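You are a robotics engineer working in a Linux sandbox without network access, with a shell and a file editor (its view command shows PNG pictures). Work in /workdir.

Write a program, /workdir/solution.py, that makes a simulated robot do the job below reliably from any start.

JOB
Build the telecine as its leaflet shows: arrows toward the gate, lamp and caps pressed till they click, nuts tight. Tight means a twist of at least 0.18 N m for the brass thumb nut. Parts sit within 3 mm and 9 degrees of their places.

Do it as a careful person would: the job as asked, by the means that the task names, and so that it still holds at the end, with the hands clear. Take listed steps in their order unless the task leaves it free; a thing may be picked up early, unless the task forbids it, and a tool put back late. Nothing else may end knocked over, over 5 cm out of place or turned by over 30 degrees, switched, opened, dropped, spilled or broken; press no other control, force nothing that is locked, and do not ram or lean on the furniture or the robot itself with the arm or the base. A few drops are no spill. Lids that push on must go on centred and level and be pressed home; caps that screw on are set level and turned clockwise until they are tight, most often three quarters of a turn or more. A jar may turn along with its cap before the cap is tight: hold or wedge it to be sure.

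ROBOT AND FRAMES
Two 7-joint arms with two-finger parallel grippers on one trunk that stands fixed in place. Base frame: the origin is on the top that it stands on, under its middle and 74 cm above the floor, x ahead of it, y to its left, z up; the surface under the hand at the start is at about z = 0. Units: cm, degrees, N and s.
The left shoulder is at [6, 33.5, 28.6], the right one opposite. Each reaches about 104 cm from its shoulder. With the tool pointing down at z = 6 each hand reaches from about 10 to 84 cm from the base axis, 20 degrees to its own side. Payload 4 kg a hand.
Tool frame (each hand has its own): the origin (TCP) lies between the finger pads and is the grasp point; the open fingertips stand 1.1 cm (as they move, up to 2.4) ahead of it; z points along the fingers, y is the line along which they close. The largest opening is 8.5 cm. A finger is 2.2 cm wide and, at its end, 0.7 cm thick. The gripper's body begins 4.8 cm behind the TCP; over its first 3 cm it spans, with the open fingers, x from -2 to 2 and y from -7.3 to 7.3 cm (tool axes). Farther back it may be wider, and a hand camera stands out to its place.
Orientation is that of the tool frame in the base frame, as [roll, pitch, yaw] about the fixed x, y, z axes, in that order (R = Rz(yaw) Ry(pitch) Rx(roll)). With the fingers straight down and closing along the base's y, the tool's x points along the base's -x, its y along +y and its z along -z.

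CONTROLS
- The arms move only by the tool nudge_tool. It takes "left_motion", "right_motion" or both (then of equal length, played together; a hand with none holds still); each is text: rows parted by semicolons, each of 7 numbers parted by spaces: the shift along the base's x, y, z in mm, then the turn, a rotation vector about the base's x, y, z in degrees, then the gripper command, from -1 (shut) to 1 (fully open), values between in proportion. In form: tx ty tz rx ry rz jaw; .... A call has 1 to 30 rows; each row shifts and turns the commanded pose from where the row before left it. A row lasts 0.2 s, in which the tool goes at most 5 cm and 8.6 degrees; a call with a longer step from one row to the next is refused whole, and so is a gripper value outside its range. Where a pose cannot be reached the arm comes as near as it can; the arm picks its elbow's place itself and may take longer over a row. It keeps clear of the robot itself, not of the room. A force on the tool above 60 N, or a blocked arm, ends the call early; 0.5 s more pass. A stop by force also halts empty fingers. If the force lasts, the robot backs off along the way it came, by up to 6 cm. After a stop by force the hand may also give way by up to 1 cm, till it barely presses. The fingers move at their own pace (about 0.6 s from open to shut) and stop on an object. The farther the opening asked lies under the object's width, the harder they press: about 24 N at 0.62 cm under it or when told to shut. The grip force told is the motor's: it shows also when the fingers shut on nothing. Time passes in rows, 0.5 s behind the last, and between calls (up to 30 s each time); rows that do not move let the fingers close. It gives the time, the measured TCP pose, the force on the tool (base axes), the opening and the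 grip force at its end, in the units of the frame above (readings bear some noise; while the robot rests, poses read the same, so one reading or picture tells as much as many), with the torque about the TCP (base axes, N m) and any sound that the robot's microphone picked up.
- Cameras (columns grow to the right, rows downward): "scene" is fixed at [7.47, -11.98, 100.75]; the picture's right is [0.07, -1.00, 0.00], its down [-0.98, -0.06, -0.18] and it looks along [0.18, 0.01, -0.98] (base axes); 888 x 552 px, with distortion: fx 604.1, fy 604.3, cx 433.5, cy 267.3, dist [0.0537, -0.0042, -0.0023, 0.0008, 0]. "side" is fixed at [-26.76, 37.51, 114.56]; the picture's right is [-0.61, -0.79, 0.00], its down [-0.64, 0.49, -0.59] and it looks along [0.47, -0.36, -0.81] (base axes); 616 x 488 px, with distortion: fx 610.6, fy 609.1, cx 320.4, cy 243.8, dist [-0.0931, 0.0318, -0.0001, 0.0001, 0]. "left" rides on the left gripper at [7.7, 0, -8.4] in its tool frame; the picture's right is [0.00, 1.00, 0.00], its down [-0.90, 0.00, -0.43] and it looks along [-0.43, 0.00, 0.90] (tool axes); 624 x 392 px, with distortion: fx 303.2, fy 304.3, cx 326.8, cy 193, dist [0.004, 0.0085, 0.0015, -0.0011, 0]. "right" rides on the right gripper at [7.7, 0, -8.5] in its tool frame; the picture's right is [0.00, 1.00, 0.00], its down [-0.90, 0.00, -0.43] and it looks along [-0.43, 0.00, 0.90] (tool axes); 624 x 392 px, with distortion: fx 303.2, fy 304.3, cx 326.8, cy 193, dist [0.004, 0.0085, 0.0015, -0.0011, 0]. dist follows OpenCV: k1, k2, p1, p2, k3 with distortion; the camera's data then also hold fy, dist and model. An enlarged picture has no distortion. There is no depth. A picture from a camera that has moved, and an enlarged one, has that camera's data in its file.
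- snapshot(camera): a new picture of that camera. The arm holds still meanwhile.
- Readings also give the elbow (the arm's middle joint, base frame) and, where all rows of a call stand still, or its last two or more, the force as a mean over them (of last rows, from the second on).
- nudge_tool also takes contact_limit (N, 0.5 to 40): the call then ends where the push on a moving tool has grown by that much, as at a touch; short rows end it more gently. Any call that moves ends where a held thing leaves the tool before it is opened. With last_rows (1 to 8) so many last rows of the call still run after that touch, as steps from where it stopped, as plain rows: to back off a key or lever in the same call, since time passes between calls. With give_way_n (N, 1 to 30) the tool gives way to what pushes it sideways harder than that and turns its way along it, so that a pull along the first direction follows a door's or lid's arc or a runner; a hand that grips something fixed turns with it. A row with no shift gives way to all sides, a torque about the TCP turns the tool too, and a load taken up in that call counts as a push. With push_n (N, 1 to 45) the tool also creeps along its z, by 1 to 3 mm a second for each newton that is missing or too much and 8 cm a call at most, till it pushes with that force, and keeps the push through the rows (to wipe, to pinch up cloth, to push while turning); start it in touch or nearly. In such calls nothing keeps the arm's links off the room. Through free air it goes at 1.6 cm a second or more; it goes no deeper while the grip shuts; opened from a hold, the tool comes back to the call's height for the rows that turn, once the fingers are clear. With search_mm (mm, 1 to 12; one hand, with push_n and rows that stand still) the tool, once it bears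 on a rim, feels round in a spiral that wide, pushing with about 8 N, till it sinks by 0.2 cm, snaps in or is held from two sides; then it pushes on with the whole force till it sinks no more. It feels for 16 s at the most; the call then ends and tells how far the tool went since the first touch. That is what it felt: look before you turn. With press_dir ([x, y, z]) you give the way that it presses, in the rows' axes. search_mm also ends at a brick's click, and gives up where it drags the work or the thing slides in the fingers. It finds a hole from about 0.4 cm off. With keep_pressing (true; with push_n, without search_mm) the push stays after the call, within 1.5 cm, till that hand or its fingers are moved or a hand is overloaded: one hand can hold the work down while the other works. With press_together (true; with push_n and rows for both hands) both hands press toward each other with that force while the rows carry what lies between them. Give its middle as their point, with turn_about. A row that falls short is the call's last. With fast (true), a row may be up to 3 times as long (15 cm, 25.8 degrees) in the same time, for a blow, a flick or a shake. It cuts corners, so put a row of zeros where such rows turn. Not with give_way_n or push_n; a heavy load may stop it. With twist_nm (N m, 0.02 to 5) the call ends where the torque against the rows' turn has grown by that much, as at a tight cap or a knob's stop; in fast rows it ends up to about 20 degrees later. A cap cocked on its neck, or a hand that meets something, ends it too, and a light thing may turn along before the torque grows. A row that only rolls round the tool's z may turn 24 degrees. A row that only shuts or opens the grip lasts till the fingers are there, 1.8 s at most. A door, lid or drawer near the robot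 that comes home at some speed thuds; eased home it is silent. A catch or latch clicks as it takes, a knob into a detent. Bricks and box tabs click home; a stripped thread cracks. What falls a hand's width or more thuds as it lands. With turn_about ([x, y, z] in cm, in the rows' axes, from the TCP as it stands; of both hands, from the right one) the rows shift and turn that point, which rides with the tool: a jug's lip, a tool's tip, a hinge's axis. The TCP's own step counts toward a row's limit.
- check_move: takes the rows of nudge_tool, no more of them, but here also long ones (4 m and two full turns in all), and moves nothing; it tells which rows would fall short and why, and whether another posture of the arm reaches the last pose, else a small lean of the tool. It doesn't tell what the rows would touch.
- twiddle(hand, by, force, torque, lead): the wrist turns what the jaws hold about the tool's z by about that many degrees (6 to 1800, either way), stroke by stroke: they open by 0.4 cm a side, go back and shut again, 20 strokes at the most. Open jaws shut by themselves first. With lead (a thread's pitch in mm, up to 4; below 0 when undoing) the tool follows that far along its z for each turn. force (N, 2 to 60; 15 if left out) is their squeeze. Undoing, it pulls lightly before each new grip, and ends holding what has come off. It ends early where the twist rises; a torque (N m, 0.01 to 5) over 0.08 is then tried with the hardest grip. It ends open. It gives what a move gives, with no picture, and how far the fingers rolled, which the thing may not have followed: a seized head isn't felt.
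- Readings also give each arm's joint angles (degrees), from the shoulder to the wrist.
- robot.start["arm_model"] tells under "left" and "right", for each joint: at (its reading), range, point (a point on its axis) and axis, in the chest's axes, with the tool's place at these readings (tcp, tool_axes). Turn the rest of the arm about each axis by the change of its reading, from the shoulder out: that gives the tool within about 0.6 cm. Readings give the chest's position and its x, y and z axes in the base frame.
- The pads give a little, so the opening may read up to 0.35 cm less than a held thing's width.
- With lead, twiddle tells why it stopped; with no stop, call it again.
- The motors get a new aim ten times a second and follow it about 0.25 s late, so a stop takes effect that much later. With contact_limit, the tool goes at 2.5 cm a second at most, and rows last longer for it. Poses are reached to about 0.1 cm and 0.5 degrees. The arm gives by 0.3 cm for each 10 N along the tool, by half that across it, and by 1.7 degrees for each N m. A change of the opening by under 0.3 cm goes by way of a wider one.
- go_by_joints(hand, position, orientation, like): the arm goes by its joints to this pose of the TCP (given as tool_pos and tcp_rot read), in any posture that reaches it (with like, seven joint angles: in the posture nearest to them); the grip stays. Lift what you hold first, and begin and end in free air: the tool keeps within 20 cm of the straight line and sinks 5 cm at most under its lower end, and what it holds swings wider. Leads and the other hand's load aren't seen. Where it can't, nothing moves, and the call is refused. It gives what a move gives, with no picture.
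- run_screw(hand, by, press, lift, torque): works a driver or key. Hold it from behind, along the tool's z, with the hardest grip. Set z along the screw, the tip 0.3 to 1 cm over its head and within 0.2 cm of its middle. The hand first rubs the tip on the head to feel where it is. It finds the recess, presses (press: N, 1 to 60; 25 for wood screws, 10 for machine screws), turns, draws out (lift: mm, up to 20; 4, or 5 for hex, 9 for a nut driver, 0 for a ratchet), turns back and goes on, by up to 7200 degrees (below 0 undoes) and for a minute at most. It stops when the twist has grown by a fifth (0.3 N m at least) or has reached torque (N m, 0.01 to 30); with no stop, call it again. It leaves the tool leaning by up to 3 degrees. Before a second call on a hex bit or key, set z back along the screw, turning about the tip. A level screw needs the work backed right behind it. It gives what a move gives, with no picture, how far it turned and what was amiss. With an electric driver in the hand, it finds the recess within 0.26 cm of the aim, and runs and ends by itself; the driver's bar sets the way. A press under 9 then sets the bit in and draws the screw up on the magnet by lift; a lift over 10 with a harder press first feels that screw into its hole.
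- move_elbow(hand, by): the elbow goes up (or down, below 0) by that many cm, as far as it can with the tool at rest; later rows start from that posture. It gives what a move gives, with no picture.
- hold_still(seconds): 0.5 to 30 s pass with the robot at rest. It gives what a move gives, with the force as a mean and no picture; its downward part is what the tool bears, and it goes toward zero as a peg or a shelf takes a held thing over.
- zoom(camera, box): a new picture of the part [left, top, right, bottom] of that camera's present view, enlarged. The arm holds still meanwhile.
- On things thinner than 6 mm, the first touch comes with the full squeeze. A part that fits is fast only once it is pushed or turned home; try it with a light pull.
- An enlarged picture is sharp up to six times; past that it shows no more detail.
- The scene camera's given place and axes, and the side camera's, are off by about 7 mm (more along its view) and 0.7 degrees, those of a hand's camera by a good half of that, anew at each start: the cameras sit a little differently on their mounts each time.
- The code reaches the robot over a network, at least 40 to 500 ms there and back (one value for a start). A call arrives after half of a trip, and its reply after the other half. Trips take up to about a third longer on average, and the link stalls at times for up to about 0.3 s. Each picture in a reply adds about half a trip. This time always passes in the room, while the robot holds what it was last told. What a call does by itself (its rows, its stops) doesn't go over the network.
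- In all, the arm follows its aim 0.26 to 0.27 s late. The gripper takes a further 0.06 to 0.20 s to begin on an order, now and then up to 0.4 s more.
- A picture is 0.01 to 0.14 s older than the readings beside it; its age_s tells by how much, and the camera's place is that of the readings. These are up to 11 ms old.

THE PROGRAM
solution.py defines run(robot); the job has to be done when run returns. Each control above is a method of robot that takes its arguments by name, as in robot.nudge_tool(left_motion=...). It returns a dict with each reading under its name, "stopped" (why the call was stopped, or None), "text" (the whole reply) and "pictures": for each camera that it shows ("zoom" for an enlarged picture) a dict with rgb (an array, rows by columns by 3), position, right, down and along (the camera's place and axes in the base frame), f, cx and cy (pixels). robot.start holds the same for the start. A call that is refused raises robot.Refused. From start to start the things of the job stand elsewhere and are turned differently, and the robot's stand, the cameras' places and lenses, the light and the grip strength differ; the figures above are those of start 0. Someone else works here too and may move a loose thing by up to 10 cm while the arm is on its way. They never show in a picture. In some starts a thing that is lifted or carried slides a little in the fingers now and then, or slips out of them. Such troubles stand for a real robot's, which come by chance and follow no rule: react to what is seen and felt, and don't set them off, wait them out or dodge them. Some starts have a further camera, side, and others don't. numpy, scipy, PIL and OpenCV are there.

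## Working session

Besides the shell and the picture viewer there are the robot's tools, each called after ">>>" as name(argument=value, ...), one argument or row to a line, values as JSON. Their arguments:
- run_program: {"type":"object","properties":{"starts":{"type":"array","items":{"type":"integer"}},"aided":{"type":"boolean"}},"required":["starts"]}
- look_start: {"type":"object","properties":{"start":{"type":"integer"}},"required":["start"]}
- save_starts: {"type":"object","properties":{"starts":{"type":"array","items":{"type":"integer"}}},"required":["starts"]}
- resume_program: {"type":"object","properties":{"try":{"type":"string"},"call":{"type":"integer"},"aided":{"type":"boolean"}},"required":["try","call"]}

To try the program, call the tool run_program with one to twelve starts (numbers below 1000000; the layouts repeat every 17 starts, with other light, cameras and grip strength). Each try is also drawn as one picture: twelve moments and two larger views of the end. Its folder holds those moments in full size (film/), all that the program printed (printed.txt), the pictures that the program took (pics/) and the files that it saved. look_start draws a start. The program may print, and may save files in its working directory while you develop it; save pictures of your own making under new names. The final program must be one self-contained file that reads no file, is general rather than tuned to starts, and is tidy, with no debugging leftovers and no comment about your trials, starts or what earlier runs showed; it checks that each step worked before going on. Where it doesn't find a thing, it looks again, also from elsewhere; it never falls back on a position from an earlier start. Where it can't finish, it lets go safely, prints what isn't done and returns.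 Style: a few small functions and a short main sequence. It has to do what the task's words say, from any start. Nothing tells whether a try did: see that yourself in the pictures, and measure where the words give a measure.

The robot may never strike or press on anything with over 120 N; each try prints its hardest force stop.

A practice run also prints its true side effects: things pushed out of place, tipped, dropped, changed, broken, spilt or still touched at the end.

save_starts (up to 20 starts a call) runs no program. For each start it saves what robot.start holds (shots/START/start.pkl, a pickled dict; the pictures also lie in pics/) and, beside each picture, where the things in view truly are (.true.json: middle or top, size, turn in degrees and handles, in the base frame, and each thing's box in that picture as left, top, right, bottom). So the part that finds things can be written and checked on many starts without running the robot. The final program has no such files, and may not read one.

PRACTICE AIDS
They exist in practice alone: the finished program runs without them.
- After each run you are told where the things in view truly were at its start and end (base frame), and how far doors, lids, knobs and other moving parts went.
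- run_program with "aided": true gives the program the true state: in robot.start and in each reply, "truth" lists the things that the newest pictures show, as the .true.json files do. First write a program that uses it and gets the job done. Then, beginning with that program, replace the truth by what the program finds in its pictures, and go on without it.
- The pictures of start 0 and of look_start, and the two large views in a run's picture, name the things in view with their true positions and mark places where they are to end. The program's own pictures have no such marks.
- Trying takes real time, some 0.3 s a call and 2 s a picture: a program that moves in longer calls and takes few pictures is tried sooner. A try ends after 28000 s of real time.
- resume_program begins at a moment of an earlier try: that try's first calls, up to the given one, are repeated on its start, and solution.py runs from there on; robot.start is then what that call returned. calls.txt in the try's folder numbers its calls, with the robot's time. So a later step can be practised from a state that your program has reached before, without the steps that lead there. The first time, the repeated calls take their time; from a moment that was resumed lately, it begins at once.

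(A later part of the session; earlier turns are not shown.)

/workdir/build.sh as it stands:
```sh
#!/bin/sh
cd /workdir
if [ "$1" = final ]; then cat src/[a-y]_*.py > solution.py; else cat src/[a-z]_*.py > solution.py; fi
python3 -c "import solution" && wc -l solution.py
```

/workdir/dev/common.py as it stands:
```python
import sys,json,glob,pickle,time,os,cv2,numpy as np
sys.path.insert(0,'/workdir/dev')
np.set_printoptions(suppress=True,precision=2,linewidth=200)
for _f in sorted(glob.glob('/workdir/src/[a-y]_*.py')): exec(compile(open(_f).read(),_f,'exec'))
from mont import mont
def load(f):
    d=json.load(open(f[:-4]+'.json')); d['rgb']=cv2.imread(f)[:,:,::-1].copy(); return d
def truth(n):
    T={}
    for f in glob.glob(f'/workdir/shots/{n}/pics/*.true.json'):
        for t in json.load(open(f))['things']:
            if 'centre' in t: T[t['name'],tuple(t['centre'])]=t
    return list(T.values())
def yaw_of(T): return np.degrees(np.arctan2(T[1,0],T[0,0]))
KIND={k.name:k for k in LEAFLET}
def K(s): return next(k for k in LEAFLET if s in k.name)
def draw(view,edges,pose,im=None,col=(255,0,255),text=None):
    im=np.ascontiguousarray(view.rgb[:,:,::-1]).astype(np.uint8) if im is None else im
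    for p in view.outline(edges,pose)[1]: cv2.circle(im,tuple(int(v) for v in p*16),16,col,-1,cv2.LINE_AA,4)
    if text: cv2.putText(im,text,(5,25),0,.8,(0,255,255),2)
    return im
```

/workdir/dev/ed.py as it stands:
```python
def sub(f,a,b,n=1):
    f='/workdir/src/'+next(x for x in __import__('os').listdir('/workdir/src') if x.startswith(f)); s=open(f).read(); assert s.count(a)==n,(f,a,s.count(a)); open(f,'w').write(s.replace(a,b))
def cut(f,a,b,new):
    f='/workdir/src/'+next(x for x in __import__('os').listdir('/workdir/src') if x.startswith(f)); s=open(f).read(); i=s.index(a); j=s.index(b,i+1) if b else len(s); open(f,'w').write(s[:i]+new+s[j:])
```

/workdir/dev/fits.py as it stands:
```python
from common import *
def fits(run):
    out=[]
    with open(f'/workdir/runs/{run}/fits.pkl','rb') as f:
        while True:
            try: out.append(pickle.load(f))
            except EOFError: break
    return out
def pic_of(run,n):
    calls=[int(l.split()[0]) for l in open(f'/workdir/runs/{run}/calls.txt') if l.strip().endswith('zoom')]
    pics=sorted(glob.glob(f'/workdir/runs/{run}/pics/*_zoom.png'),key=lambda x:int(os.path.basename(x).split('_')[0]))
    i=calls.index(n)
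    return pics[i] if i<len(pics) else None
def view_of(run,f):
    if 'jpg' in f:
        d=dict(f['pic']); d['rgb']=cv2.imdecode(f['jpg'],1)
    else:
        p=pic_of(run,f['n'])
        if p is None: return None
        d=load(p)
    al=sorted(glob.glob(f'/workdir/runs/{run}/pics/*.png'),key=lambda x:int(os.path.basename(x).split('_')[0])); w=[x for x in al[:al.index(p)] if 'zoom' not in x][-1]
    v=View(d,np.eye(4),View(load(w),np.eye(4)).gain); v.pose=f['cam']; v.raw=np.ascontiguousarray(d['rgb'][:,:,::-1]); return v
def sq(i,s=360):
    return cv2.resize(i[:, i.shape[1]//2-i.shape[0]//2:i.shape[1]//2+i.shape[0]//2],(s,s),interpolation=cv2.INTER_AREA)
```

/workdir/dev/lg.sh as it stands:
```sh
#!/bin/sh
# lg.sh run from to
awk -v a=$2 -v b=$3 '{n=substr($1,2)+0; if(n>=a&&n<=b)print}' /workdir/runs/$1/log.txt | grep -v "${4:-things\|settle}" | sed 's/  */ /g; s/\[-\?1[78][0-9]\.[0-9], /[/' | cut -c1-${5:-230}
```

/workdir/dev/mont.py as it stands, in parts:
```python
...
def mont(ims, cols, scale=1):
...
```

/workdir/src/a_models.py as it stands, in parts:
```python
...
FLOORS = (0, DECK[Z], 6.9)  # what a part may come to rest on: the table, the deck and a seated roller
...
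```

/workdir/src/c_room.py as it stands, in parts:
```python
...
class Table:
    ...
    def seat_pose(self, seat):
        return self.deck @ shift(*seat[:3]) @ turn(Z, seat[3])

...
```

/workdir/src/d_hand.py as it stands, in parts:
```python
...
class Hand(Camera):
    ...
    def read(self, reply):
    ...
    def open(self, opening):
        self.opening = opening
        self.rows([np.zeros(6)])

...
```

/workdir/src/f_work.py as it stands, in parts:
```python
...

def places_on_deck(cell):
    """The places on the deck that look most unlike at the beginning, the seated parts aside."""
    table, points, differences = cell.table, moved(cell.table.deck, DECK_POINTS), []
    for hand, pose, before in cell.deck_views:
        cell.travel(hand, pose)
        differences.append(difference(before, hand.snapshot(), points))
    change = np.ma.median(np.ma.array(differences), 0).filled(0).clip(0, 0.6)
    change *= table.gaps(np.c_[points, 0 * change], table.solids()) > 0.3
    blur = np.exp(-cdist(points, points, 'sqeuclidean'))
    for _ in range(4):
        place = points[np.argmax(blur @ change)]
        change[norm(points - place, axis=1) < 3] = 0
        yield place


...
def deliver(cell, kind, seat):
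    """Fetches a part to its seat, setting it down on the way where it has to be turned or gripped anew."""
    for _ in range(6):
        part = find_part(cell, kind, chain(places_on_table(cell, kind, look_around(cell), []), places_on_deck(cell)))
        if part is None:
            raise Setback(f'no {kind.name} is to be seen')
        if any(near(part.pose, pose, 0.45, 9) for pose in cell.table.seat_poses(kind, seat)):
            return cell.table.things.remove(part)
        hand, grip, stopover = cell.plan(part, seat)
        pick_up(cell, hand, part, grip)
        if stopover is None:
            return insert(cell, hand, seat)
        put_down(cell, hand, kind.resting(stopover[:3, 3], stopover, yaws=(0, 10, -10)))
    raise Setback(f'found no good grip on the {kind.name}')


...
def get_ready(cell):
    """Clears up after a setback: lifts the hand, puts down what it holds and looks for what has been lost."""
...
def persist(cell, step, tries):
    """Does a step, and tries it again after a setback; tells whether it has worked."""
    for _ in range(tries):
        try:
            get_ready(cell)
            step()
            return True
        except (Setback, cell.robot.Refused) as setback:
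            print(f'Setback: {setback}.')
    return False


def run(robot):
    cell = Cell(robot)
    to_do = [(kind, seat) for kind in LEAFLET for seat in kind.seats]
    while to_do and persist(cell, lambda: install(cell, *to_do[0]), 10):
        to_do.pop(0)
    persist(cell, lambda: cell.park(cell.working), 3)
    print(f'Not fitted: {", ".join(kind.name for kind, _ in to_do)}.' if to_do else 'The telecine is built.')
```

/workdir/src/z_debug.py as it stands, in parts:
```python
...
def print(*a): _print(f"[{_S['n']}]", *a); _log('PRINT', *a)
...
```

```bash
cd /workdir && cat runs/01[56]*/log.txt | grep -A1 ' deck 1 ' | grep -B1 'fit check_grip' | grep ' deck 1' | awk '{print $NF}' | sort -n | awk '{a[NR]=$1} END{print NR,a[1],a[2],a[3],a[5],a[10],a[int(NR/2)],a[NR]}'; for w in check_grip insert pick_up; do cat runs/01[56]*/log.txt | grep "fit $w" | sed 's/ \[.*//' | awk '{print $NF}' | sort -n | awk '{a[NR]=$1} END{print NR,a[1],a[2],a[3],a[5],a[10],a[int(NR/2)],a[NR]}'; done; dev/lg.sh 016_start106 128 160 'things\|best_of\|settle' 230
```

```text
180 0.25 0.27 0.29 0.30 0.32 0.46 0.87
360 0.49 0.54 0.56 0.59 0.64 0.88 0.99
179 0.62 0.67 0.69 0.70 0.73 0.93 0.98
287 0.41 0.62 0.64 0.73 0.79 0.95 0.99
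[129 191] fit pick_up steel sprocket 16.2 0.92 [27.7 5.42 1.2 ] y68.8 t0.0 up [0. 0. 1.] d [0.04 0.01 0. 0. 0. 1.44]
[130 197] . r pick_up/move [27.71, 5.27, 2.76] [0.0, 113.5] F [0.5, 0.1, 0.2] w 4.1 0.1 
[131 198] . r pick_up/open [27.71, 5.27, 2.78] [0.0, 113.5] F [-0.1, 0.0, 0.7] w 3.1 27.6 
[132 200] . r pick_up/move [27.78, 5.28, 14.84] [0.0, 113.5] F [0.3, 0.5, -0.8] w 3.1 27.3 
[133 203] . r swing/swing [29.57, -15.7, 14.98] [0.1, 138.7] F [0.7, 0.0, -0.9] w 3.1 28.3 q[ 34. 12. -2. 127. 1. 41. 102.]
[135 203] deck 1 [ 31.71 -21.78 0. ] y-85.7 t0.0 0.65 
[137 203] fit check_grip steel sprocket 14.8 0.85 [ 29.46 -15.62 13.35] y94.0 t-0.1 up [-0. 0. 1.] d [-0. -0. -0.05 0. 0. 0. ]
[138 206] . r insert/move [29.31, -15.78, 11.99] [0.1, 138.8] F [-0.2, -0.3, -0.9] w 3.1 27.7 
[140 206] fit check_grip steel sprocket 13.8 0.86 [ 29.2 -15.7 10.44] y94.1 t-0.1 up [-0. 0. 1.] d [-0. -0. 0.03 0. 0. 0. ]
[141 207] . r insert/move [29.4, -15.9, 11.28] [0.1, 138.7] F [-0.5, -0.3, -1.3] w 3.1 27.7 
[153 222] . r push_in/push [29.61, -15.76, 8.75] [0.1, 138.7] F [-1.5, -0.3, 5.8] w 3.1 27.6 
[154 228] . r push_in/push [29.56, -15.7, 8.76] [0.4, 138.0] F [0.2, -1.0, 0.7] w 3.1 28.0 q[ 36. 21. -1. 132. 2. 26. 100.] the right tool went since the first touch: [-0.07, 0.03, 0.0] stopped in row 4 (right hand): it sank and b
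[155 231] . r push_in/push [29.57, -15.69, 8.76] [0.4, 138.1] F [0.3, -1.3, 5.3] w 3.1 27.5 
[156 237] . r push_in/wiggle [29.6, -15.67, 8.73] [0.5, 138.0] F [-1.2, -0.4, 5.0] w 3.1 27.9 
[156 237] PRINT Setback: the steel sprocket does not go home.
[157 238] . r lift/move [29.45, -15.7, 12.47] [0.5, 138.1] F [0.2, -0.1, -0.8] w 3.1 27.4 
[158 239] . r lift/move [29.36, -15.7, 14.7] [0.5, 138.0] F [-0.2, -0.1, -1.6] w 3.1 27.9 
[159 242] . r swing/swing [26.07, -2.64, 14.98] [0.0, 119.7] F [0.0, -1.1, -0.8] w 3.1 27.9 q[ 55. 20. -2. 116. 1. 45. 62.]
```

```bash
cd /workdir && dev/lg.sh 016_start106 108 215 'things\|best_of\|settle' 230 | grep 'SEEN\|pick_up steel\|push\|PRINT\|check_grip'; cd dev; cat > tmp.py <<'EOF'
from fits import *
run='016_start106'; ims=[]
for f in fits(run):
    if f['n'] in (129,137,140):
        v=view_of(run,f); print(f['n'],[ (t['centre'],t.get('yaw'),t['tilt']) for t in f['truth'] if t['name']=='steel sprocket'], yaw_of(f['pose']))
        ims+= [sq(v.raw,400),sq(draw(v,KIND[f['kind']].edges,f['pose'],v.raw.copy()),400)]
cv2.imwrite('/tmp/a.png',mont(ims[:4],4))
EOF
python3 tmp.py
```

```text
[108 175] PRINT Setback: the steel sprocket has slipped out.
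[118 182] SEEN steel sprocket [27.69 5.35 1.4 ] -> [27.64 5.4 1.2 ] y67.4 t0.0 [0. 0. 1.] 15.8 0.92 TRUE ([27.7, 5.4, 1.2], 69.0, 0)
[124 185] SEEN steel sprocket [27.66 5.39 1.4 ] -> [27.65 5.41 1.2 ] y67.3 t0.0 [0. 0. 1.] 15.7 0.90 TRUE ([27.7, 5.4, 1.2], 69.0, 0)
[129 191] fit pick_up steel sprocket 16.2 0.92 [27.7 5.42 1.2 ] y68.8 t0.0 up [0. 0. 1.] d [0.04 0.01 0. 0. 0. 1.44]
[137 203] fit check_grip steel sprocket 14.8 0.85 [ 29.46 -15.62 13.35] y94.0 t-0.1 up [-0. 0. 1.] d [-0. -0. -0.05 0. 0. 0. ]
[140 206] fit check_grip steel sprocket 13.8 0.86 [ 29.2 -15.7 10.44] y94.1 t-0.1 up [-0. 0. 1.] d [-0. -0. 0.03 0. 0. 0. ]
[153 222] . r push_in/push [29.61, -15.76, 8.75] [0.1, 138.7] F [-1.5, -0.3, 5.8] w 3.1 27.6 
[154 228] . r push_in/push [29.56, -15.7, 8.76] [0.4, 138.0] F [0.2, -1.0, 0.7] w 3.1 28.0 q[ 36. 21. -1. 132. 2. 26. 100.] the right tool went since the first touch: [-0.07, 0.03, 0.0] stopped in row 4 (right hand): it sank and b
[155 231] . r push_in/push [29.57, -15.69, 8.76] [0.4, 138.1] F [0.3, -1.3, 5.3] w 3.1 27.5 
[156 237] . r push_in/wiggle [29.6, -15.67, 8.73] [0.5, 138.0] F [-1.2, -0.4, 5.0] w 3.1 27.9 
[156 237] PRINT Setback: the steel sprocket does not go home.
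[162 251] . r put_down/push [26.21, -2.69, 4.26] [0.2, 119.7] F [-0.3, 0.2, 2.0] w 3.1 27.8 
[171 256] SEEN steel sprocket [26.13 -2.6 1.4 ] -> [26.11 -2.53 1.2 ] y76.5 t0.0 [0. 0. 1.] 16.0 0.91 TRUE ([26.1, -2.6, 1.2], 77.0, 0)
[176 261] fit pick_up steel sprocket 16.2 0.93 [26.14 -2.54 1.2 ] y76.9 t0.0 up [0. 0. 1.] d [ 0.03 -0.01 0. 0. 0. 0.41]
[181 273] PRINT INJECT steel sprocket [ 27. -13. 15.]
[182 275] PRINT Setback: the steel sprocket has slipped out.
129 [([45.3, -41.3, 1.2], -4.0, 0), ([27.7, 5.4, 1.2], 69.0, 0)] 68.75743374387712
137 [([45.3, -41.3, 1.2], -4.0, 0), ([29.5, -15.6, 13.4], 94.0, 0)] 93.95734726141637
140 [([45.3, -41.3, 1.2], -4.0, 0), ([29.2, -15.7, 10.4], 94.0, 0)] 94.05734726141638
```

View /tmp/a.png

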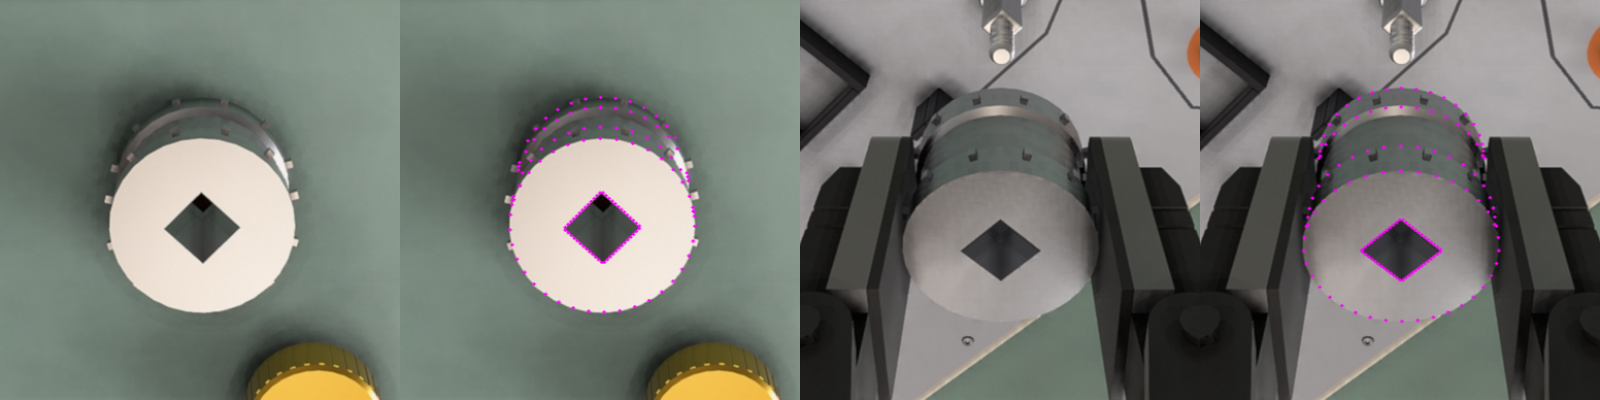

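```bash
cd /workdir && cat > dev/tmp.py <<'EOF'
exec(open('/workdir/dev/ed.py').read())
cut('f','def places_on_deck(cell):','    table, points, differences','''def places_on_deck(cell, kind):
    """The roller tops where such a part belongs, then the places on the bare deck that have changed the most."""
    yield from (cell.table.seat_pose(seat)[:3, 3] for seat in kind.seats if seat[Z] > max(FLOORS))
''')
sub('f','places_on_deck(cell))','places_on_deck(cell, kind))',2)
cut('f','    for _ in range(tries):','def run(robot)','''    while tries > 0:
        try:
            get_ready(cell)
            step()
            return True
        except (Setback, cell.robot.Refused) as setback:
            print(f'Setback: {setback}.')
            tries -= 0.4 if cell.working.lost else 1
    return False


''')
sub('f','*to_do[0]), 10)','*to_do[0]), 8)')
EOF
python3 dev/tmp.py; ./build.sh
```

```text
1451 solution.py
```

>>> run_program(
  starts=[20,10,4,5,16,6],
  aided=true,
)

```text
start 20: the program ran to its end; ended at 889 s after 386 calls; force stops 0; side effects: none; picture: runs/017_start20/film.png
truly, at the start (base frame, cm): telecine base middle [36.1, -16.6, 4.1], turned 89.0 degrees; white guide roller middle [24.6, 19.6, 1.2], turned -130.0 degrees; orange cleaning roller middle [24.5, -43.8, 1.2], turned 43.0 degrees; steel sprocket middle [20.4, 6.4, 1.2], turned 15.0 degrees; white guide roller middle [14.3, 15.6, 1.2], turned -48.0 degrees; orange cleaning roller middle [17.5, -21.1, 1.2], turned -5.0 degrees; steel sprocket middle [19.0, 1.0, 1.2], turned -100.0 degrees; red film gate middle [48.2, -2.7, 2.0], turned 108.0 degrees; green lens block middle [18.8, -46.7, 1.6], turned -5.0 degrees; black roller cap middle [35.3, -33.2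, 0.8], turned 8.0 degrees; brass thumb nut middle [11.9, -9.6, 0.7], turned 52.0 degrees; black roller cap middle [20.8, -29.0, 0.8], turned 45.0 degrees; brass thumb nut middle [48.2, 10.8, 0.7], turned -137.0 degrees; telecine leaflet middle [62.9, -13.6, 13.3], turned -91.0 degrees; black trackball ring middle [42.0, 29.5, 0.9], turned 90.0 degrees; white trackball ring middle [33.0, 29.5, 0.9], turned 90.0 degrees
truly, at the end (base frame, cm): telecine base middle [36.1, -16.6, 4.1], turned 89.0 degrees; white guide roller middle [24.6, 19.6, 1.2], turned -130.0 degrees; orange cleaning roller middle [24.5, -43.8, 1.2], turned 43.0 degrees; steel sprocket middle [38.0, -10.4, 5.7], turned -2.0 degrees; white guide roller middle [14.3, 15.6, 1.2], turned -48.0 degrees; orange cleaning roller middle [17.5, -21.1, 1.2], turned -5.0 degrees; steel sprocket middle [37.8, -22.9, 5.7], turned 179.0 degrees; red film gate middle [36.1, -16.6, 6.2], turned 89.0 degrees; green lens block middle [40.6, -16.8, 5.8], turned 89.0 degrees; black roller cap middle [35.3, -33.2, 0.8], turned 8.0 degrees; brass thumb nut middle [37.8, -23.0, 7.6], turned -28.0 degrees; black roller cap middle [20.8, -29.0, 0.8], turned 45.0 degrees; brass thumb nut middle [38.1, -10.4, 7.6], turned -159.0 degrees; blue lamp block middle [5.9, -43.5, 1.6], turned -174.0 degrees; tripod pan bar middle [23.1, -81.1, 37.6], turned to 0.0 degrees (shut -30.0, open 30.0); tripod pan base middle [25.0, -85.0, 32.0], turned to 0.0 degrees (shut -90.0, open 90.0)
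truly, parts that move: tripod pan bar turns from -30 (shut) to 30 (open) degrees: 0 at the start, 0 to 0 on the way, 0 at the end; tripod pan base turns from -90 (shut) to 90 (open) degrees: 0 at the start, 0 to 0 on the way, 0 at the end
[342] Setback: the right hand does not reach down there.
[348] Setback: no hand can take the blue lamp block.
[354] Setback: no hand can take the blue lamp block.
[360] Setback: no hand can take the blue lamp block.
[366] Setback: no hand can take the blue lamp block.
[372] Setback: no hand can take the blue lamp block.
[378] Setback: no hand can take the blue lamp block.
[384] Setback: no hand can take the blue lamp block.
[386] Not fitted: blue lamp block, orange cleaning roller, orange cleaning roller, black roller cap, black roller cap, white guide roller, white guide roller.
[386] END t 888.9 wall 1387 cpu 65

start 10: the program ran to its end; ended at 1417 s after 610 calls; force stops 0; side effects: none; picture: runs/017_start10/film.png
truly, at the start (base frame, cm): telecine base middle [29.8, -13.0, 4.1], turned 92.0 degrees; white guide roller middle [46.4, -12.2, 1.2], turned -5.0 degrees; orange cleaning roller middle [44.1, -25.4, 1.2], turned 160.0 degrees; steel sprocket middle [9.1, -2.3, 1.2], turned 6.0 degrees; white guide roller middle [19.1, 10.4, 1.2], turned 97.0 degrees; orange cleaning roller middle [35.4, -45.1, 1.2], turned -140.0 degrees; steel sprocket middle [39.7, 6.0, 1.2], turned 111.0 degrees; red film gate middle [48.3, 6.1, 2.0], turned 2.0 degrees; green lens block middle [46.3, -30.7, 1.6], turned -179.0 degrees; black roller cap middle [38.3, -32.8, 0.8], turned -57.0 degrees; brass thumb nut middle [25.2, 8.1, 0.7], turned 167.0 degrees; brass thumb nut middle [9.5, -13.1, 0.7],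 turned 19.0 degrees; blue lamp block middle [33.3, -38.2, 1.6], turned -7.0 degrees; telecine leaflet middle [64.1, -11.9, 13.3], turned -87.0 degrees; tripod pan bar middle [23.1, -81.2, 37.6], turned to 0.0 degrees (shut -30.0, open 30.0); tripod pan base middle [25.0, -85.0, 32.0], turned to 0.0 degrees (shut -90.0, open 90.0)
truly, at the end (base frame, cm): telecine base middle [29.8, -13.0, 4.1], turned 92.0 degrees; white guide roller middle [34.8, -1.6, 5.7], turned 18.0 degrees; orange cleaning roller middle [25.9, -22.8, 5.7], turned -119.0 degrees; steel sprocket middle [31.4, -6.6, 5.7], turned 92.0 degrees; white guide roller middle [35.6, -24.0, 5.7], turned 44.0 degrees; orange cleaning roller middle [25.3, -3.5, 5.7], turned -105.0 degrees; steel sprocket middle [31.7, -19.2, 5.7], turned 92.0 degrees; red film gate middle [29.8, -13.1, 6.2], turned -88.0 degrees; green lens block middle [34.2, -12.8, 5.8], turned 92.0 degrees; black roller cap middle [25.9, -22.8, 7.8], turned -31.0 degrees; brass thumb nut middle [31.4, -6.6, 7.6], turned 120.0 degrees; black roller cap middle [25.2, -3.5, 7.8], turned 145.0 degrees; brass thumb nut middle [31.8, -19.2, 7.6], turned 12.0 degrees; blue lamp block middle [25.4, -13.2, 5.8], turned 92.0 degrees; tripod pan bar middle [23.1, -81.2, 37.6], turned to 0.0 degrees (shut -30.0, open 30.0); tripod pan base middle [25.0, -85.0, 32.0], turned to 0.0 degrees (shut -90.0, open 90.0)
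truly, parts that move: tripod pan bar turns from -30 (shut) to 30 (open) degrees: 0 at the start, 0 to 0 on the way, 0 at the end; tripod pan base turns from -90 (shut) to 90 (open) degrees: 0 at the start, 0 to 0 on the way, 0 at the end
[610] The telecine is built.
[610] END t 1417.0 wall 1962 cpu 53

start 4: the program ran to its end; ended at 1460 s after 699 calls; force stops 0; side effects: none; picture: runs/017_start4/film.png
truly, at the start (base frame, cm): telecine base middle [31.7, -21.8, 4.1], turned -86.0 degrees; white guide roller middle [15.0, -29.5, 1.2], turned 28.0 degrees; steel sprocket middle [45.3, -41.3, 1.2], turned -4.0 degrees; white guide roller middle [42.7, -2.3, 1.2], turned 10.0 degrees; orange cleaning roller middle [47.9, -54.2, 1.2], turned 82.0 degrees; steel sprocket middle [10.2, -0.8, 1.2], turned 90.0 degrees; red film gate middle [17.6, 3.2, 2.0], turned 127.0 degrees; green lens block middle [17.4, -37.8, 1.6], turned 117.0 degrees; black roller cap middle [48.1, -23.3, 0.8], turned -80.0 degrees; brass thumb nut middle [31.2, 2.2, 0.7], turned -35.0 degrees; black roller cap middle [12.2, -23.5, 0.8], turned -137.0 degrees; brass thumb nut middle [50.9, 6.0, 0.7], turned -167.0 degrees; blue lamp block middle [22.0, -49.1, 1.6], turned -6.0 degrees; telecine leaflet middle [63.1, -23.4, 13.3], turned -89.0 degrees; black trackball ring middle [42.0, 19.5, 0.9], turned 90.0 degrees; white trackball ring middle [33.0, 19.5, 0.9], turned 90.0 degrees
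truly, at the end (base frame, cm): telecine base middle [31.7, -21.8, 4.1], turned -86.0 degrees; white guide roller middle [25.4, -11.0, 5.7], turned 48.0 degrees; orange cleaning roller middle [36.6, -31.2, 5.7], turned 110.0 degrees; steel sprocket middle [30.4, -28.2, 5.7], turned 4.0 degrees; white guide roller middle [27.2, -33.4, 5.7], turned -3.0 degrees; orange cleaning roller middle [35.2, -11.8, 5.7], turned 115.0 degrees; steel sprocket middle [29.4, -15.7, 5.7], turned 94.0 degrees; red film gate middle [31.7, -21.8, 6.2], turned 94.0 degrees; green lens block middle [27.3, -22.1, 5.8], turned -86.0 degrees; black roller cap middle [35.2, -11.8, 7.8], turned -80.0 degrees; brass thumb nut middle [30.4, -28.2, 7.6], turned -108.0 degrees; black roller cap middle [36.6, -31.1, 7.8], turned -113.0 degrees; brass thumb nut middle [29.4, -15.6, 7.6], turned 177.0 degrees; blue lamp block middle [36.1, -21.5, 5.8], turned -86.0 degrees; grading console case middle [31.5, 41.0, 2.3], turned -90.0 degrees
[100] Setback: the brass thumb nut has slipped out.
[467] Setback: the orange cleaning roller has slipped out.
[699] The telecine is built.
[699] END t 1459.6 wall 2008 cpu 71

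start 5: the program ran to its end; ended at 1306 s after 667 calls; force stops 0; side effects: none; picture: runs/017_start5/film.png
truly, at the start (base frame, cm): telecine base middle [37.3, -38.8, 4.1], turned 178.0 degrees; white guide roller middle [14.4, -27.8, 1.2], turned 25.0 degrees; orange cleaning roller middle [8.5, -42.6, 1.2], turned -168.0 degrees; steel sprocket middle [22.8, -20.0, 1.2], turned -157.0 degrees; white guide roller middle [28.7, -24.8, 1.2], turned 42.0 degrees; orange cleaning roller middle [9.3, -56.0, 1.2], turned 142.0 degrees; steel sprocket middle [12.4, -21.4, 1.2], turned -83.0 degrees; red film gate middle [40.9, 0.1, 2.0], turned -41.0 degrees; green lens block middle [29.5, -59.9, 1.6], turned -79.0 degrees; black roller cap middle [24.3, -65.3, 0.8], turned 160.0 degrees; brass thumb nut middle [42.7, -24.2, 0.7], turned 10.0 degrees; black roller cap middle [14.0, -41.9, 0.8], turned 68.0 degrees; brass thumb nut middle [48.7, -24.5, 0.7], turned -36.0 degrees; blue lamp block middle [47.2, -54.4, 1.6], turned 110.0 degrees; tripod pan bar middle [23.1, -101.2, 37.6], turned to 0.0 degrees (shut -30.0, open 30.0); black trackball ring middle [42.0, 9.5, 0.9], turned 90.0 degrees
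truly, at the end (base frame, cm): telecine base middle [37.2, -38.8, 4.1], turned 178.0 degrees; white guide roller middle [26.2, -33.1, 5.7], turned -30.0 degrees; orange cleaning roller middle [46.8, -43.4, 5.7], turned -146.0 degrees; steel sprocket middle [31.0, -36.9, 5.7], turned 179.0 degrees; white guide roller middle [48.6, -33.8, 5.7], turned 86.0 degrees; orange cleaning roller middle [27.4, -42.7, 5.7], turned -172.0 degrees; steel sprocket middle [43.6, -37.2, 5.7], turned -92.0 degrees; red film gate middle [37.2, -38.8, 6.2], turned -2.0 degrees; green lens block middle [37.4, -34.5, 5.8], turned 179.0 degrees; black roller cap middle [46.8, -43.3, 7.8], turned -171.0 degrees; brass thumb nut middle [43.6, -37.2, 7.6], turned -35.0 degrees; black roller cap middle [27.4, -42.7, 7.8], turned 62.0 degrees; brass thumb nut middle [31.0, -36.8, 7.6], turned -79.0 degrees; blue lamp block middle [37.1, -43.2, 5.8], turned 179.0 degrees; trackball middle [31.5, 52.0, 2.5], turned -90.0 degrees; trackball middle [38.5, 52.0, 2.5], turned -90.0 degrees
truly, parts that move: tripod pan bar turns from -30 (shut) to 30 (open) degrees: 0 at the start, 0 to 0 on the way, 0 at the end
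[667] The telecine is built.
[667] END t 1306.2 wall 1881 cpu 67

start 16: the program ran to its end; ended at 1021 s after 421 calls; force stops 0; side effects: none; picture: runs/017_start16/film.png
truly, at the start (base frame, cm): telecine base middle [31.5, -3.0, 4.1], turned -90.0 degrees; white guide roller middle [44.9, 11.0, 1.2], turned 48.0 degrees; orange cleaning roller middle [44.5, -17.5, 1.2], turned 46.0 degrees; steel sprocket middle [11.5, -2.2, 1.2], turned -77.0 degrees; white guide roller middle [17.1, 17.1, 1.2], turned -11.0 degrees; orange cleaning roller middle [18.8, -14.9, 1.2], turned -178.0 degrees; steel sprocket middle [18.0, -5.1, 1.2], turned -124.0 degrees; red film gate middle [47.0, -8.8, 2.0], turned 15.0 degrees; green lens block middle [39.7, -29.3, 1.6], turned -165.0 degrees; black roller cap middle [31.5, -30.1, 0.8], turned -80.0 degrees; brass thumb nut middle [42.6, 26.2, 0.7], turned 34.0 degrees; black roller cap middle [39.3, -23.9, 0.8], turned 154.0 degrees; brass thumb nut middle [26.3, 14.2, 0.7], turned 69.0 degrees; blue lamp block middle [20.7, -20.7, 1.6], turned 142.0 degrees; telecine leaflet middle [63.4, -8.8, 13.3], turned -96.0 degrees; black trackball ring middle [42.0, 39.5, 0.9], turned 90.0 degrees
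truly, at the end (base frame, cm): telecine base middle [31.4, -3.0, 4.1], turned -90.0 degrees; white guide roller middle [44.9, 11.0, 1.2], turned 48.0 degrees; orange cleaning roller middle [44.5, -17.5, 1.2], turned 46.0 degrees; steel sprocket middle [29.6, 3.3, 5.7], turned -91.0 degrees; white guide roller middle [17.1, 17.1, 1.2], turned -11.0 degrees; orange cleaning roller middle [18.8, -14.9, 1.2], turned -178.0 degrees; steel sprocket middle [29.6, -9.3, 5.7], turned -180.0 degrees; red film gate middle [31.5, -3.1, 6.2], turned -90.0 degrees; green lens block middle [27.0, -3.0, 5.8], turned -90.0 degrees; black roller cap middle [31.5, -30.1, 0.8], turned -80.0 degrees; brass thumb nut middle [29.6, 3.3, 7.6], turned -64.0 degrees; black roller cap middle [39.3, -23.9, 0.8], turned 154.0 degrees; brass thumb nut middle [29.6, -9.3, 7.6], turned 12.0 degrees; blue lamp block middle [36.0, -3.1, 5.9], turned -90.0 degrees; tripod pan bar middle [23.1, -71.1, 37.6], turned to 0.0 degrees (shut -30.0, open 30.0); white trackball ring middle [33.0, 39.5, 0.9], turned 90.0 degrees
truly, parts that move: tripod pan bar turns from -30 (shut) to 30 (open) degrees: 0 at the start, 0 to 0 on the way, 0 at the end
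[92] Setback: the fingers missed the brass thumb nut.
[348] Setback: the blue lamp block has not clicked.
[358] Setback: the blue lamp block has not clicked.
[368] Setback: the blue lamp block has not clicked.
[378] Setback: the blue lamp block has not clicked.
[388] Setback: the blue lamp block has not clicked.
[398] Setback: the blue lamp block has not clicked.
[408] Setback: the blue lamp block has not clicked.
[418] Setback: the blue lamp block has not clicked.
[421] Not fitted: blue lamp block, orange cleaning roller, orange cleaning roller, black roller cap, black roller cap, white guide roller, white guide roller.
[421] END t 1021.4 wall 1457 cpu 24

start 6: the program ran to its end; ended at 1149 s after 563 calls; force stops 0; side effects: none; picture: runs/017_start6/film.png
truly, at the start (base frame, cm): telecine base middle [20.2, 1.9, 4.1], turned -92.0 degrees; white guide roller middle [34.0, -3.2, 1.2], turned -174.0 degrees; orange cleaning roller middle [8.4, -23.0, 1.2], turned 56.0 degrees; steel sprocket middle [29.5, 26.5, 1.2], turned -81.0 degrees; white guide roller middle [33.8, 8.6, 1.2], turned -108.0 degrees; orange cleaning roller middle [15.7, -35.0, 1.2], turned 32.0 degrees; steel sprocket middle [25.9, -16.3, 1.2], turned 124.0 degrees; red film gate middle [22.4, 20.2, 2.0], turned -117.0 degrees; green lens block middle [16.0, -18.4, 1.6], turned 18.0 degrees; black roller cap middle [24.2, -22.3, 0.8], turned -4.0 degrees; brass thumb nut middle [5.5, 12.3, 0.7], turned 158.0 degrees; black roller cap middle [27.5, -28.4, 0.8], turned 122.0 degrees; brass thumb nut middle [34.6, 14.3, 0.7], turned 168.0 degrees; blue lamp block middle [38.2, -15.3, 1.6], turned 157.0 degrees; telecine leaflet middle [55.7, 8.3, 13.3],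 turned -90.0 degrees; black trackball ring middle [32.0, 39.5, 0.9], turned 90.0 degrees
truly, at the end (base frame, cm): telecine base middle [20.2, 1.9, 4.1], turned -92.0 degrees; white guide roller middle [14.4, -9.1, 5.7], turned -131.0 degrees; orange cleaning roller middle [24.8, 11.4, 5.7], turned 81.0 degrees; steel sprocket middle [18.7, 8.3, 5.7], turned -93.0 degrees; white guide roller middle [15.3, 13.3, 5.7], turned -95.0 degrees; orange cleaning roller middle [24.0, -8.0, 5.7], turned 54.0 degrees; steel sprocket middle [18.2, -4.3, 5.7], turned 177.0 degrees; red film gate middle [20.2, 1.8, 6.2], turned -92.0 degrees; green lens block middle [15.8, 2.0, 5.8], turned -92.0 degrees; black roller cap middle [24.8, 11.4, 7.8], turned 26.0 degrees; brass thumb nut middle [18.1, -4.3, 7.6], turned 105.0 degrees; black roller cap middle [24.0, -8.0, 7.9], turned 160.0 degrees; brass thumb nut middle [18.7, 8.3, 7.6], turned -163.0 degrees; blue lamp block middle [24.6, 1.7, 5.8], turned -93.0 degrees; tripod pan bar middle [13.1, -71.2, 37.6], turned to 0.0 degrees (shut -30.0, open 30.0); grading console leaflet middle [52.8, 61.0, 13.3], turned -90.0 degrees
truly, parts that move: tripod pan bar turns from -30 (shut) to 30 (open) degrees: 0 at the start, 0 to 0 on the way, 0 at the end
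[344] Setback: the fingers missed the orange cleaning roller.
[563] The telecine is built.
[563] END t 1148.5 wall 1611 cpu 37
```

```bash
cd /workdir; dev/lg.sh 017_start16 312 360 'things\|best_of' 230; dev/lg.sh 017_start20 334 349 'best_of' 420
```

```text
[313 830] fit identify blue lamp block 43.4 0.96 [ 20.7 -20.75 1.6 ] y-37.8 t0.0 up [0. 0. 1.]
[313 830] SEEN blue lamp block [ 20.8 -20.97 1.4 ] -> [ 20.7 -20.75 1.6 ] y-37.8 t0.0 [0. 0. 1.] 43.4 0.96 TRUE ([20.7, -20.7, 1.6], 142.0, 0)
[313 830] PLAN blue lamp block left [ 20.7 -20.75 3.49] y52.2 t0.0 -> None
[314 841] . r swing/swing [34.99, -46.53, 45.01] [0.1, -115.1] F [-0.5, -0.3, -1.0] w 5.03 0.1 q[ 6. 1. 32. 80. -0. 100. -89.]
[315 846] . l swing/swing [20.67, -20.74, 14.94] [0.1, 52.2] F [0.1, 0.5, -0.5] w 3.84 0.0 q[ 75. 41. 0. 76. 0. 62. -127.]
[317 848] . l pick_up/open [20.68, -20.74, 14.98] [0.1, 52.3] F [-0.7, 0.2, 1.0] w 4.51 0.0 
[319 848] fit pick_up blue lamp block 33.4 0.80 [ 20.6 -20.81 1.6 ] y-38.1 t0.0 up [0. 0. 1.] d [-0.1 -0.06 0. 0. 0. -0.33]
[320 854] . l pick_up/move [20.6, -20.71, 3.51] [0.1, 51.7] F [0.2, -0.1, 0.2] w 4.51 0.1 
[321 856] . l pick_up/open [20.55, -20.78, 3.59] [0.1, 51.8] F [1.6, -0.7, 2.5] w 3.39 32.1 
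[322 858] . l pick_up/move [20.6, -20.82, 15.06] [-0.1, 51.7] F [0.7, 0.8, -0.6] w 3.39 32.9 
[323 871] . l swing/swing [35.77, -3.04, 14.98] [0.3, -179.7] F [0.1, -0.2, 0.2] w 3.39 32.9 q[ 48. 31. -3. 96. 3. 53. 127.]
[325 871] deck 1 [31.31 -3.08 0. ] y-90.0 t0.0 0.76 
[327 871] fit check_grip blue lamp block 22.7 0.75 [35.77 -3.03 12.5 ] y90.4 t-0.0 up [-0. -0. 1.] d [-0. 0. -0.49 0. 0. 0. ]
[328 876] . l insert/move [35.74, -2.96, 10.25] [0.2, 179.8] F [-1.1, 0.4, -0.8] w 3.39 32.6 
[330 876] fit check_grip blue lamp block 11.3 0.68 [35.74 -2.95 7.83] y89.9 t-0.0 up [-0. -0. 1.] d [ 0. -0. 0.07 0. 0. 0. ]
[331 877] . l insert/move [35.75, -3.03, 9.52] [0.3, 179.8] F [-0.1, 0.6, -0.9] w 3.39 32.6 
[332 878] . l settle/move [35.74, -3.04, 9.29] [0.3, 179.8] F [0.2, -0.1, -0.2] w 3.39 32.3 
[333 879] . l settle/move [35.72, -3.13, 9.42] [0.3, 179.8] F [0.1, 0.8, -0.5] w 3.39 33.0 
[334 880] . l settle/move [35.73, -3.11, 9.27] [0.3, 179.8] F [-0.1, 0.0, -0.5] w 3.39 33.2 
[335 883] . l push_in/push [35.77, -3.14, 8.58] [0.1, 179.8] F [-0.8, 1.6, 6.1] w 3.39 32.4 
[336 884] . l let_go/open [35.77, -3.14, 8.58] [0.3, 179.8] F [0.1, 0.2, 0.0] w 4.2 0.1 
[337 886] . l lift/move [35.72, -3.08, 10.72] [0.3, 179.8] F [0.0, -0.3, 1.1] w 4.2 0.0 
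[338 887] . l lift/move [35.63, -3.12, 14.73] [0.3, 179.8] F [-0.2, -0.1, -0.1] w 4.2 0.0 
[340 887] fit insert blue lamp block -7.4 0.55 [35.79 -3.11 6.1 ] y90.1 t0.0 up [0. 0. 1.] d [ 0.08 -0.03 -0. 0. 0. 0.14]
[341 889] . l swing/swing [35.66, -3.08, 15.04] [0.1, -165.1] F [0.3, 0.4, 0.0] w 4.2 0.1 q[ 50. 31. -1. 96. 1. 53. 114.]
[343 891] . l press_home/open [35.66, -3.07, 15.0] [0.1, -165.2] F [-0.1, 0.4, 0.0] w 0.0 26.2 
[344 893] . l press_home/move [35.67, -3.04, 10.5] [0.1, -165.2] F [-1.0, 0.5, -0.8] w 0.0 25.9 
[345 896] . l press_home/push [35.89, -3.11, 9.84] [0.6, -165.1] F [0.2, 3.3, 14.2] w 0.0 25.7 
[346 899] . l press_home/push [36.45, -3.1, 9.73] [1.6, -164.8] F [2.5, 7.7, 35.3] w 0.0 22.7 
[347 900] . l press_home/move [35.66, -2.93, 13.01] [0.1, -165.1] F [-0.1, -0.3, -0.6] w 0.0 25.9 
[348 901] . l press_home/open [35.67, -2.95, 13.01] [0.1, -165.1] F [0.0, -0.8, 0.4] w 5.07 0.1 
[348 901] PRINT Setback: the blue lamp block has not clicked.
[349 902] . l lift/move [35.0, -2.83, 13.02] [-1.2, -165.1] F [-0.7, -0.1, 0.3] w 5.07 0.1 
[350 903] . l lift/move [34.99, -2.85, 13.0] [-1.2, -165.1] F [0.8, 0.0, 0.3] w 5.07 0.1 
[351 904] . l swing/swing [35.71, -3.08, 14.95] [0.0, -165.1] F [-0.7, 0.0, -0.2] w 5.07 0.1 q[ 50. 31. -0. 96. 0. 53. 114.]
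[353 906] . l press_home/open [35.71, -3.09, 15.02] [0.1, -165.2] F [-0.4, 0.8, 0.7] w 0.0 24.9 
[354 908] . l press_home/move [35.76, -3.09, 10.57] [0.1, -165.2] F [0.3, 0.8, 0.5] w 0.0 25.0 
[355 911] . l press_home/push [35.98, -3.14, 9.82] [0.7, -165.1] F [0.2, 3.2, 14.1] w 0.0 25.3 
[356 914] . l press_home/push [36.44, -3.15, 9.76] [1.5, -164.8] F [2.4, 7.4, 34.6] w 0.0 22.7 
[357 915] . l press_home/move [35.63, -3.03, 13.11] [0.0, -164.8] F [0.7, -0.8, 1.1] w 0.0 24.2 
[358 917] . l press_home/open [35.63, -3.06, 13.12] [0.0, -164.8] F [0.2, 0.1, 0.4] w 5.06 0.2 
[358 917] PRINT Setback: the blue lamp block has not clicked.
[359 918] . l lift/move [34.91, -2.96, 13.12] [-1.3, -164.8] F [-0.5, 0.8, 0.3] w 5.06 0.0 
[360 918] . l lift/move [34.88, -2.95, 13.11] [-1.4, -164.8] F [-0.6, 0.8, 0.1] w 5.06 0.1 
[334 812] things pla(42,29,6.0) pla(33,29,5.9) pla(24,29,5.9) pla(24,20,2.6) pla(14,16,2.8) ora(24,-44,4.2) ora(17,-21,4.4) blu(5,-43,3.1) pla(21,-29,2.0) pla(35,-33,1.6)
[335 816] . r swing/swing [21.4, -45.62, 30.02] [4.1, -75.6] F [0.1, -0.6, 0.0] w 4.97 0.0 q[-32. -7. 1. 115. 4. 81. -44.]
[336 820] . r swing/swing [7.81, -44.79, 14.97] [20.0, -30.1] F [-0.3, -0.5, 0.1] w 4.97 0.1 q[-56. 5. 1. 143. 12. 51. 19.]
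[338 820] . r close_look/open [7.84, -44.81, 14.99] [20.0, -30.1] F [-0.8, 0.3, 0.1] w 4.97 0.1 
[339 820] things pla(42,29,6.0) pla(33,29,5.9) pla(24,29,5.9) pla(24,20,2.6) pla(14,16,2.8) ora(24,-44,4.2) ora(17,-21,4.4) pla(21,-29,2.0) pla(35,-33,1.6) blu(6,-43,3.5)
[340 820] fit identify blue lamp block 24.6 0.79 [ 5.93 -43.51 1.6 ] y6.3 t0.0 up [0. 0. 1.]
[340 820] SEEN blue lamp block [ 5.62 -43.33 1.4 ] -> [ 5.93 -43.51 1.6 ] y6.3 t0.0 [0. 0. 1.] 24.6 0.79 TRUE ([5.9, -43.5, 1.6], -174.0, 0)
[340 820] PLAN blue lamp block right [ 7.2 -43.37 3.56] y6.3 t-50.0 -> [23. 3.5 1.6] y-15.0 t0.0
[341 828] . r swing/swing [12.41, -42.75, 14.98] [50.3, 6.4] F [0.9, -0.7, 0.3] w 4.97 0.1 q[-14. 31. 0. 132. 16. 67. 7.]
[342 828] CHECK right hand would fall short: row 4, 5, 6 (row 4: the arm would meet the robot's body; short by 1.2 cm and 0.0 degrees; no clear posture reaches the last pose from here; it does with the tool turned by [10.0, 1.0, -11.0] degrees about the base axes)
[342 828] PRINT Setback: the right hand does not reach down there.
[343 828] things ora(24,-44,4.2) blu!(6,-44,2.4) ora(18,-21,4.0) pla(42,29,6.0) pla(33,29,5.7) pla(24,29,6.1) pla(25,20,2.6) pla(14,16,2.7) pla(35,-33,1.9) pla(21,-29,1.9)
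[344 832] . r swing/swing [8.32, -44.93, 15.01] [19.8, -30.2] F [1.1, 0.7, 0.3] w 4.97 0.0 q[-55. 5. 2. 142. 11. 51. 19.]
[346 832] . r close_look/open [8.33, -44.93, 15.0] [19.9, -30.1] F [0.2, 0.0, -0.4] w 4.97 0.2 
[347 832] things ora(24,-44,4.2) ora(18,-21,4.0) pla(42,29,6.0) pla(33,29,5.7) pla(24,29,6.1) pla(25,20,2.6) pla(14,16,2.7) pla(35,-33,1.9) pla(21,-29,1.9) blu(6,-43,3.6)
[348 832] fit identify blue lamp block 25.2 0.80 [ 5.9 -43.52 1.6 ] y5.1 t0.0 up [0. 0. 1.]
[348 832] SEEN blue lamp block [ 5.61 -43.31 1.4 ] -> [ 5.9 -43.52 1.6 ] y5.1 t0.0 [0. 0. 1.] 25.2 0.80 TRUE ([5.9, -43.5, 1.6], -174.0, 0)
[348 832] PRINT Setback: no hand can take the blue lamp block.
[349 832] things blu!(6,-44,2.4) ora(18,-21,4.0) ora(24,-44,4.0) pla(42,29,5.9) pla(33,29,5.9) pla(24,29,5.9) pla(25,20,2.6) pla(14,16,2.8) pla(35,-33,1.9) pla(21,-29,1.8)
```

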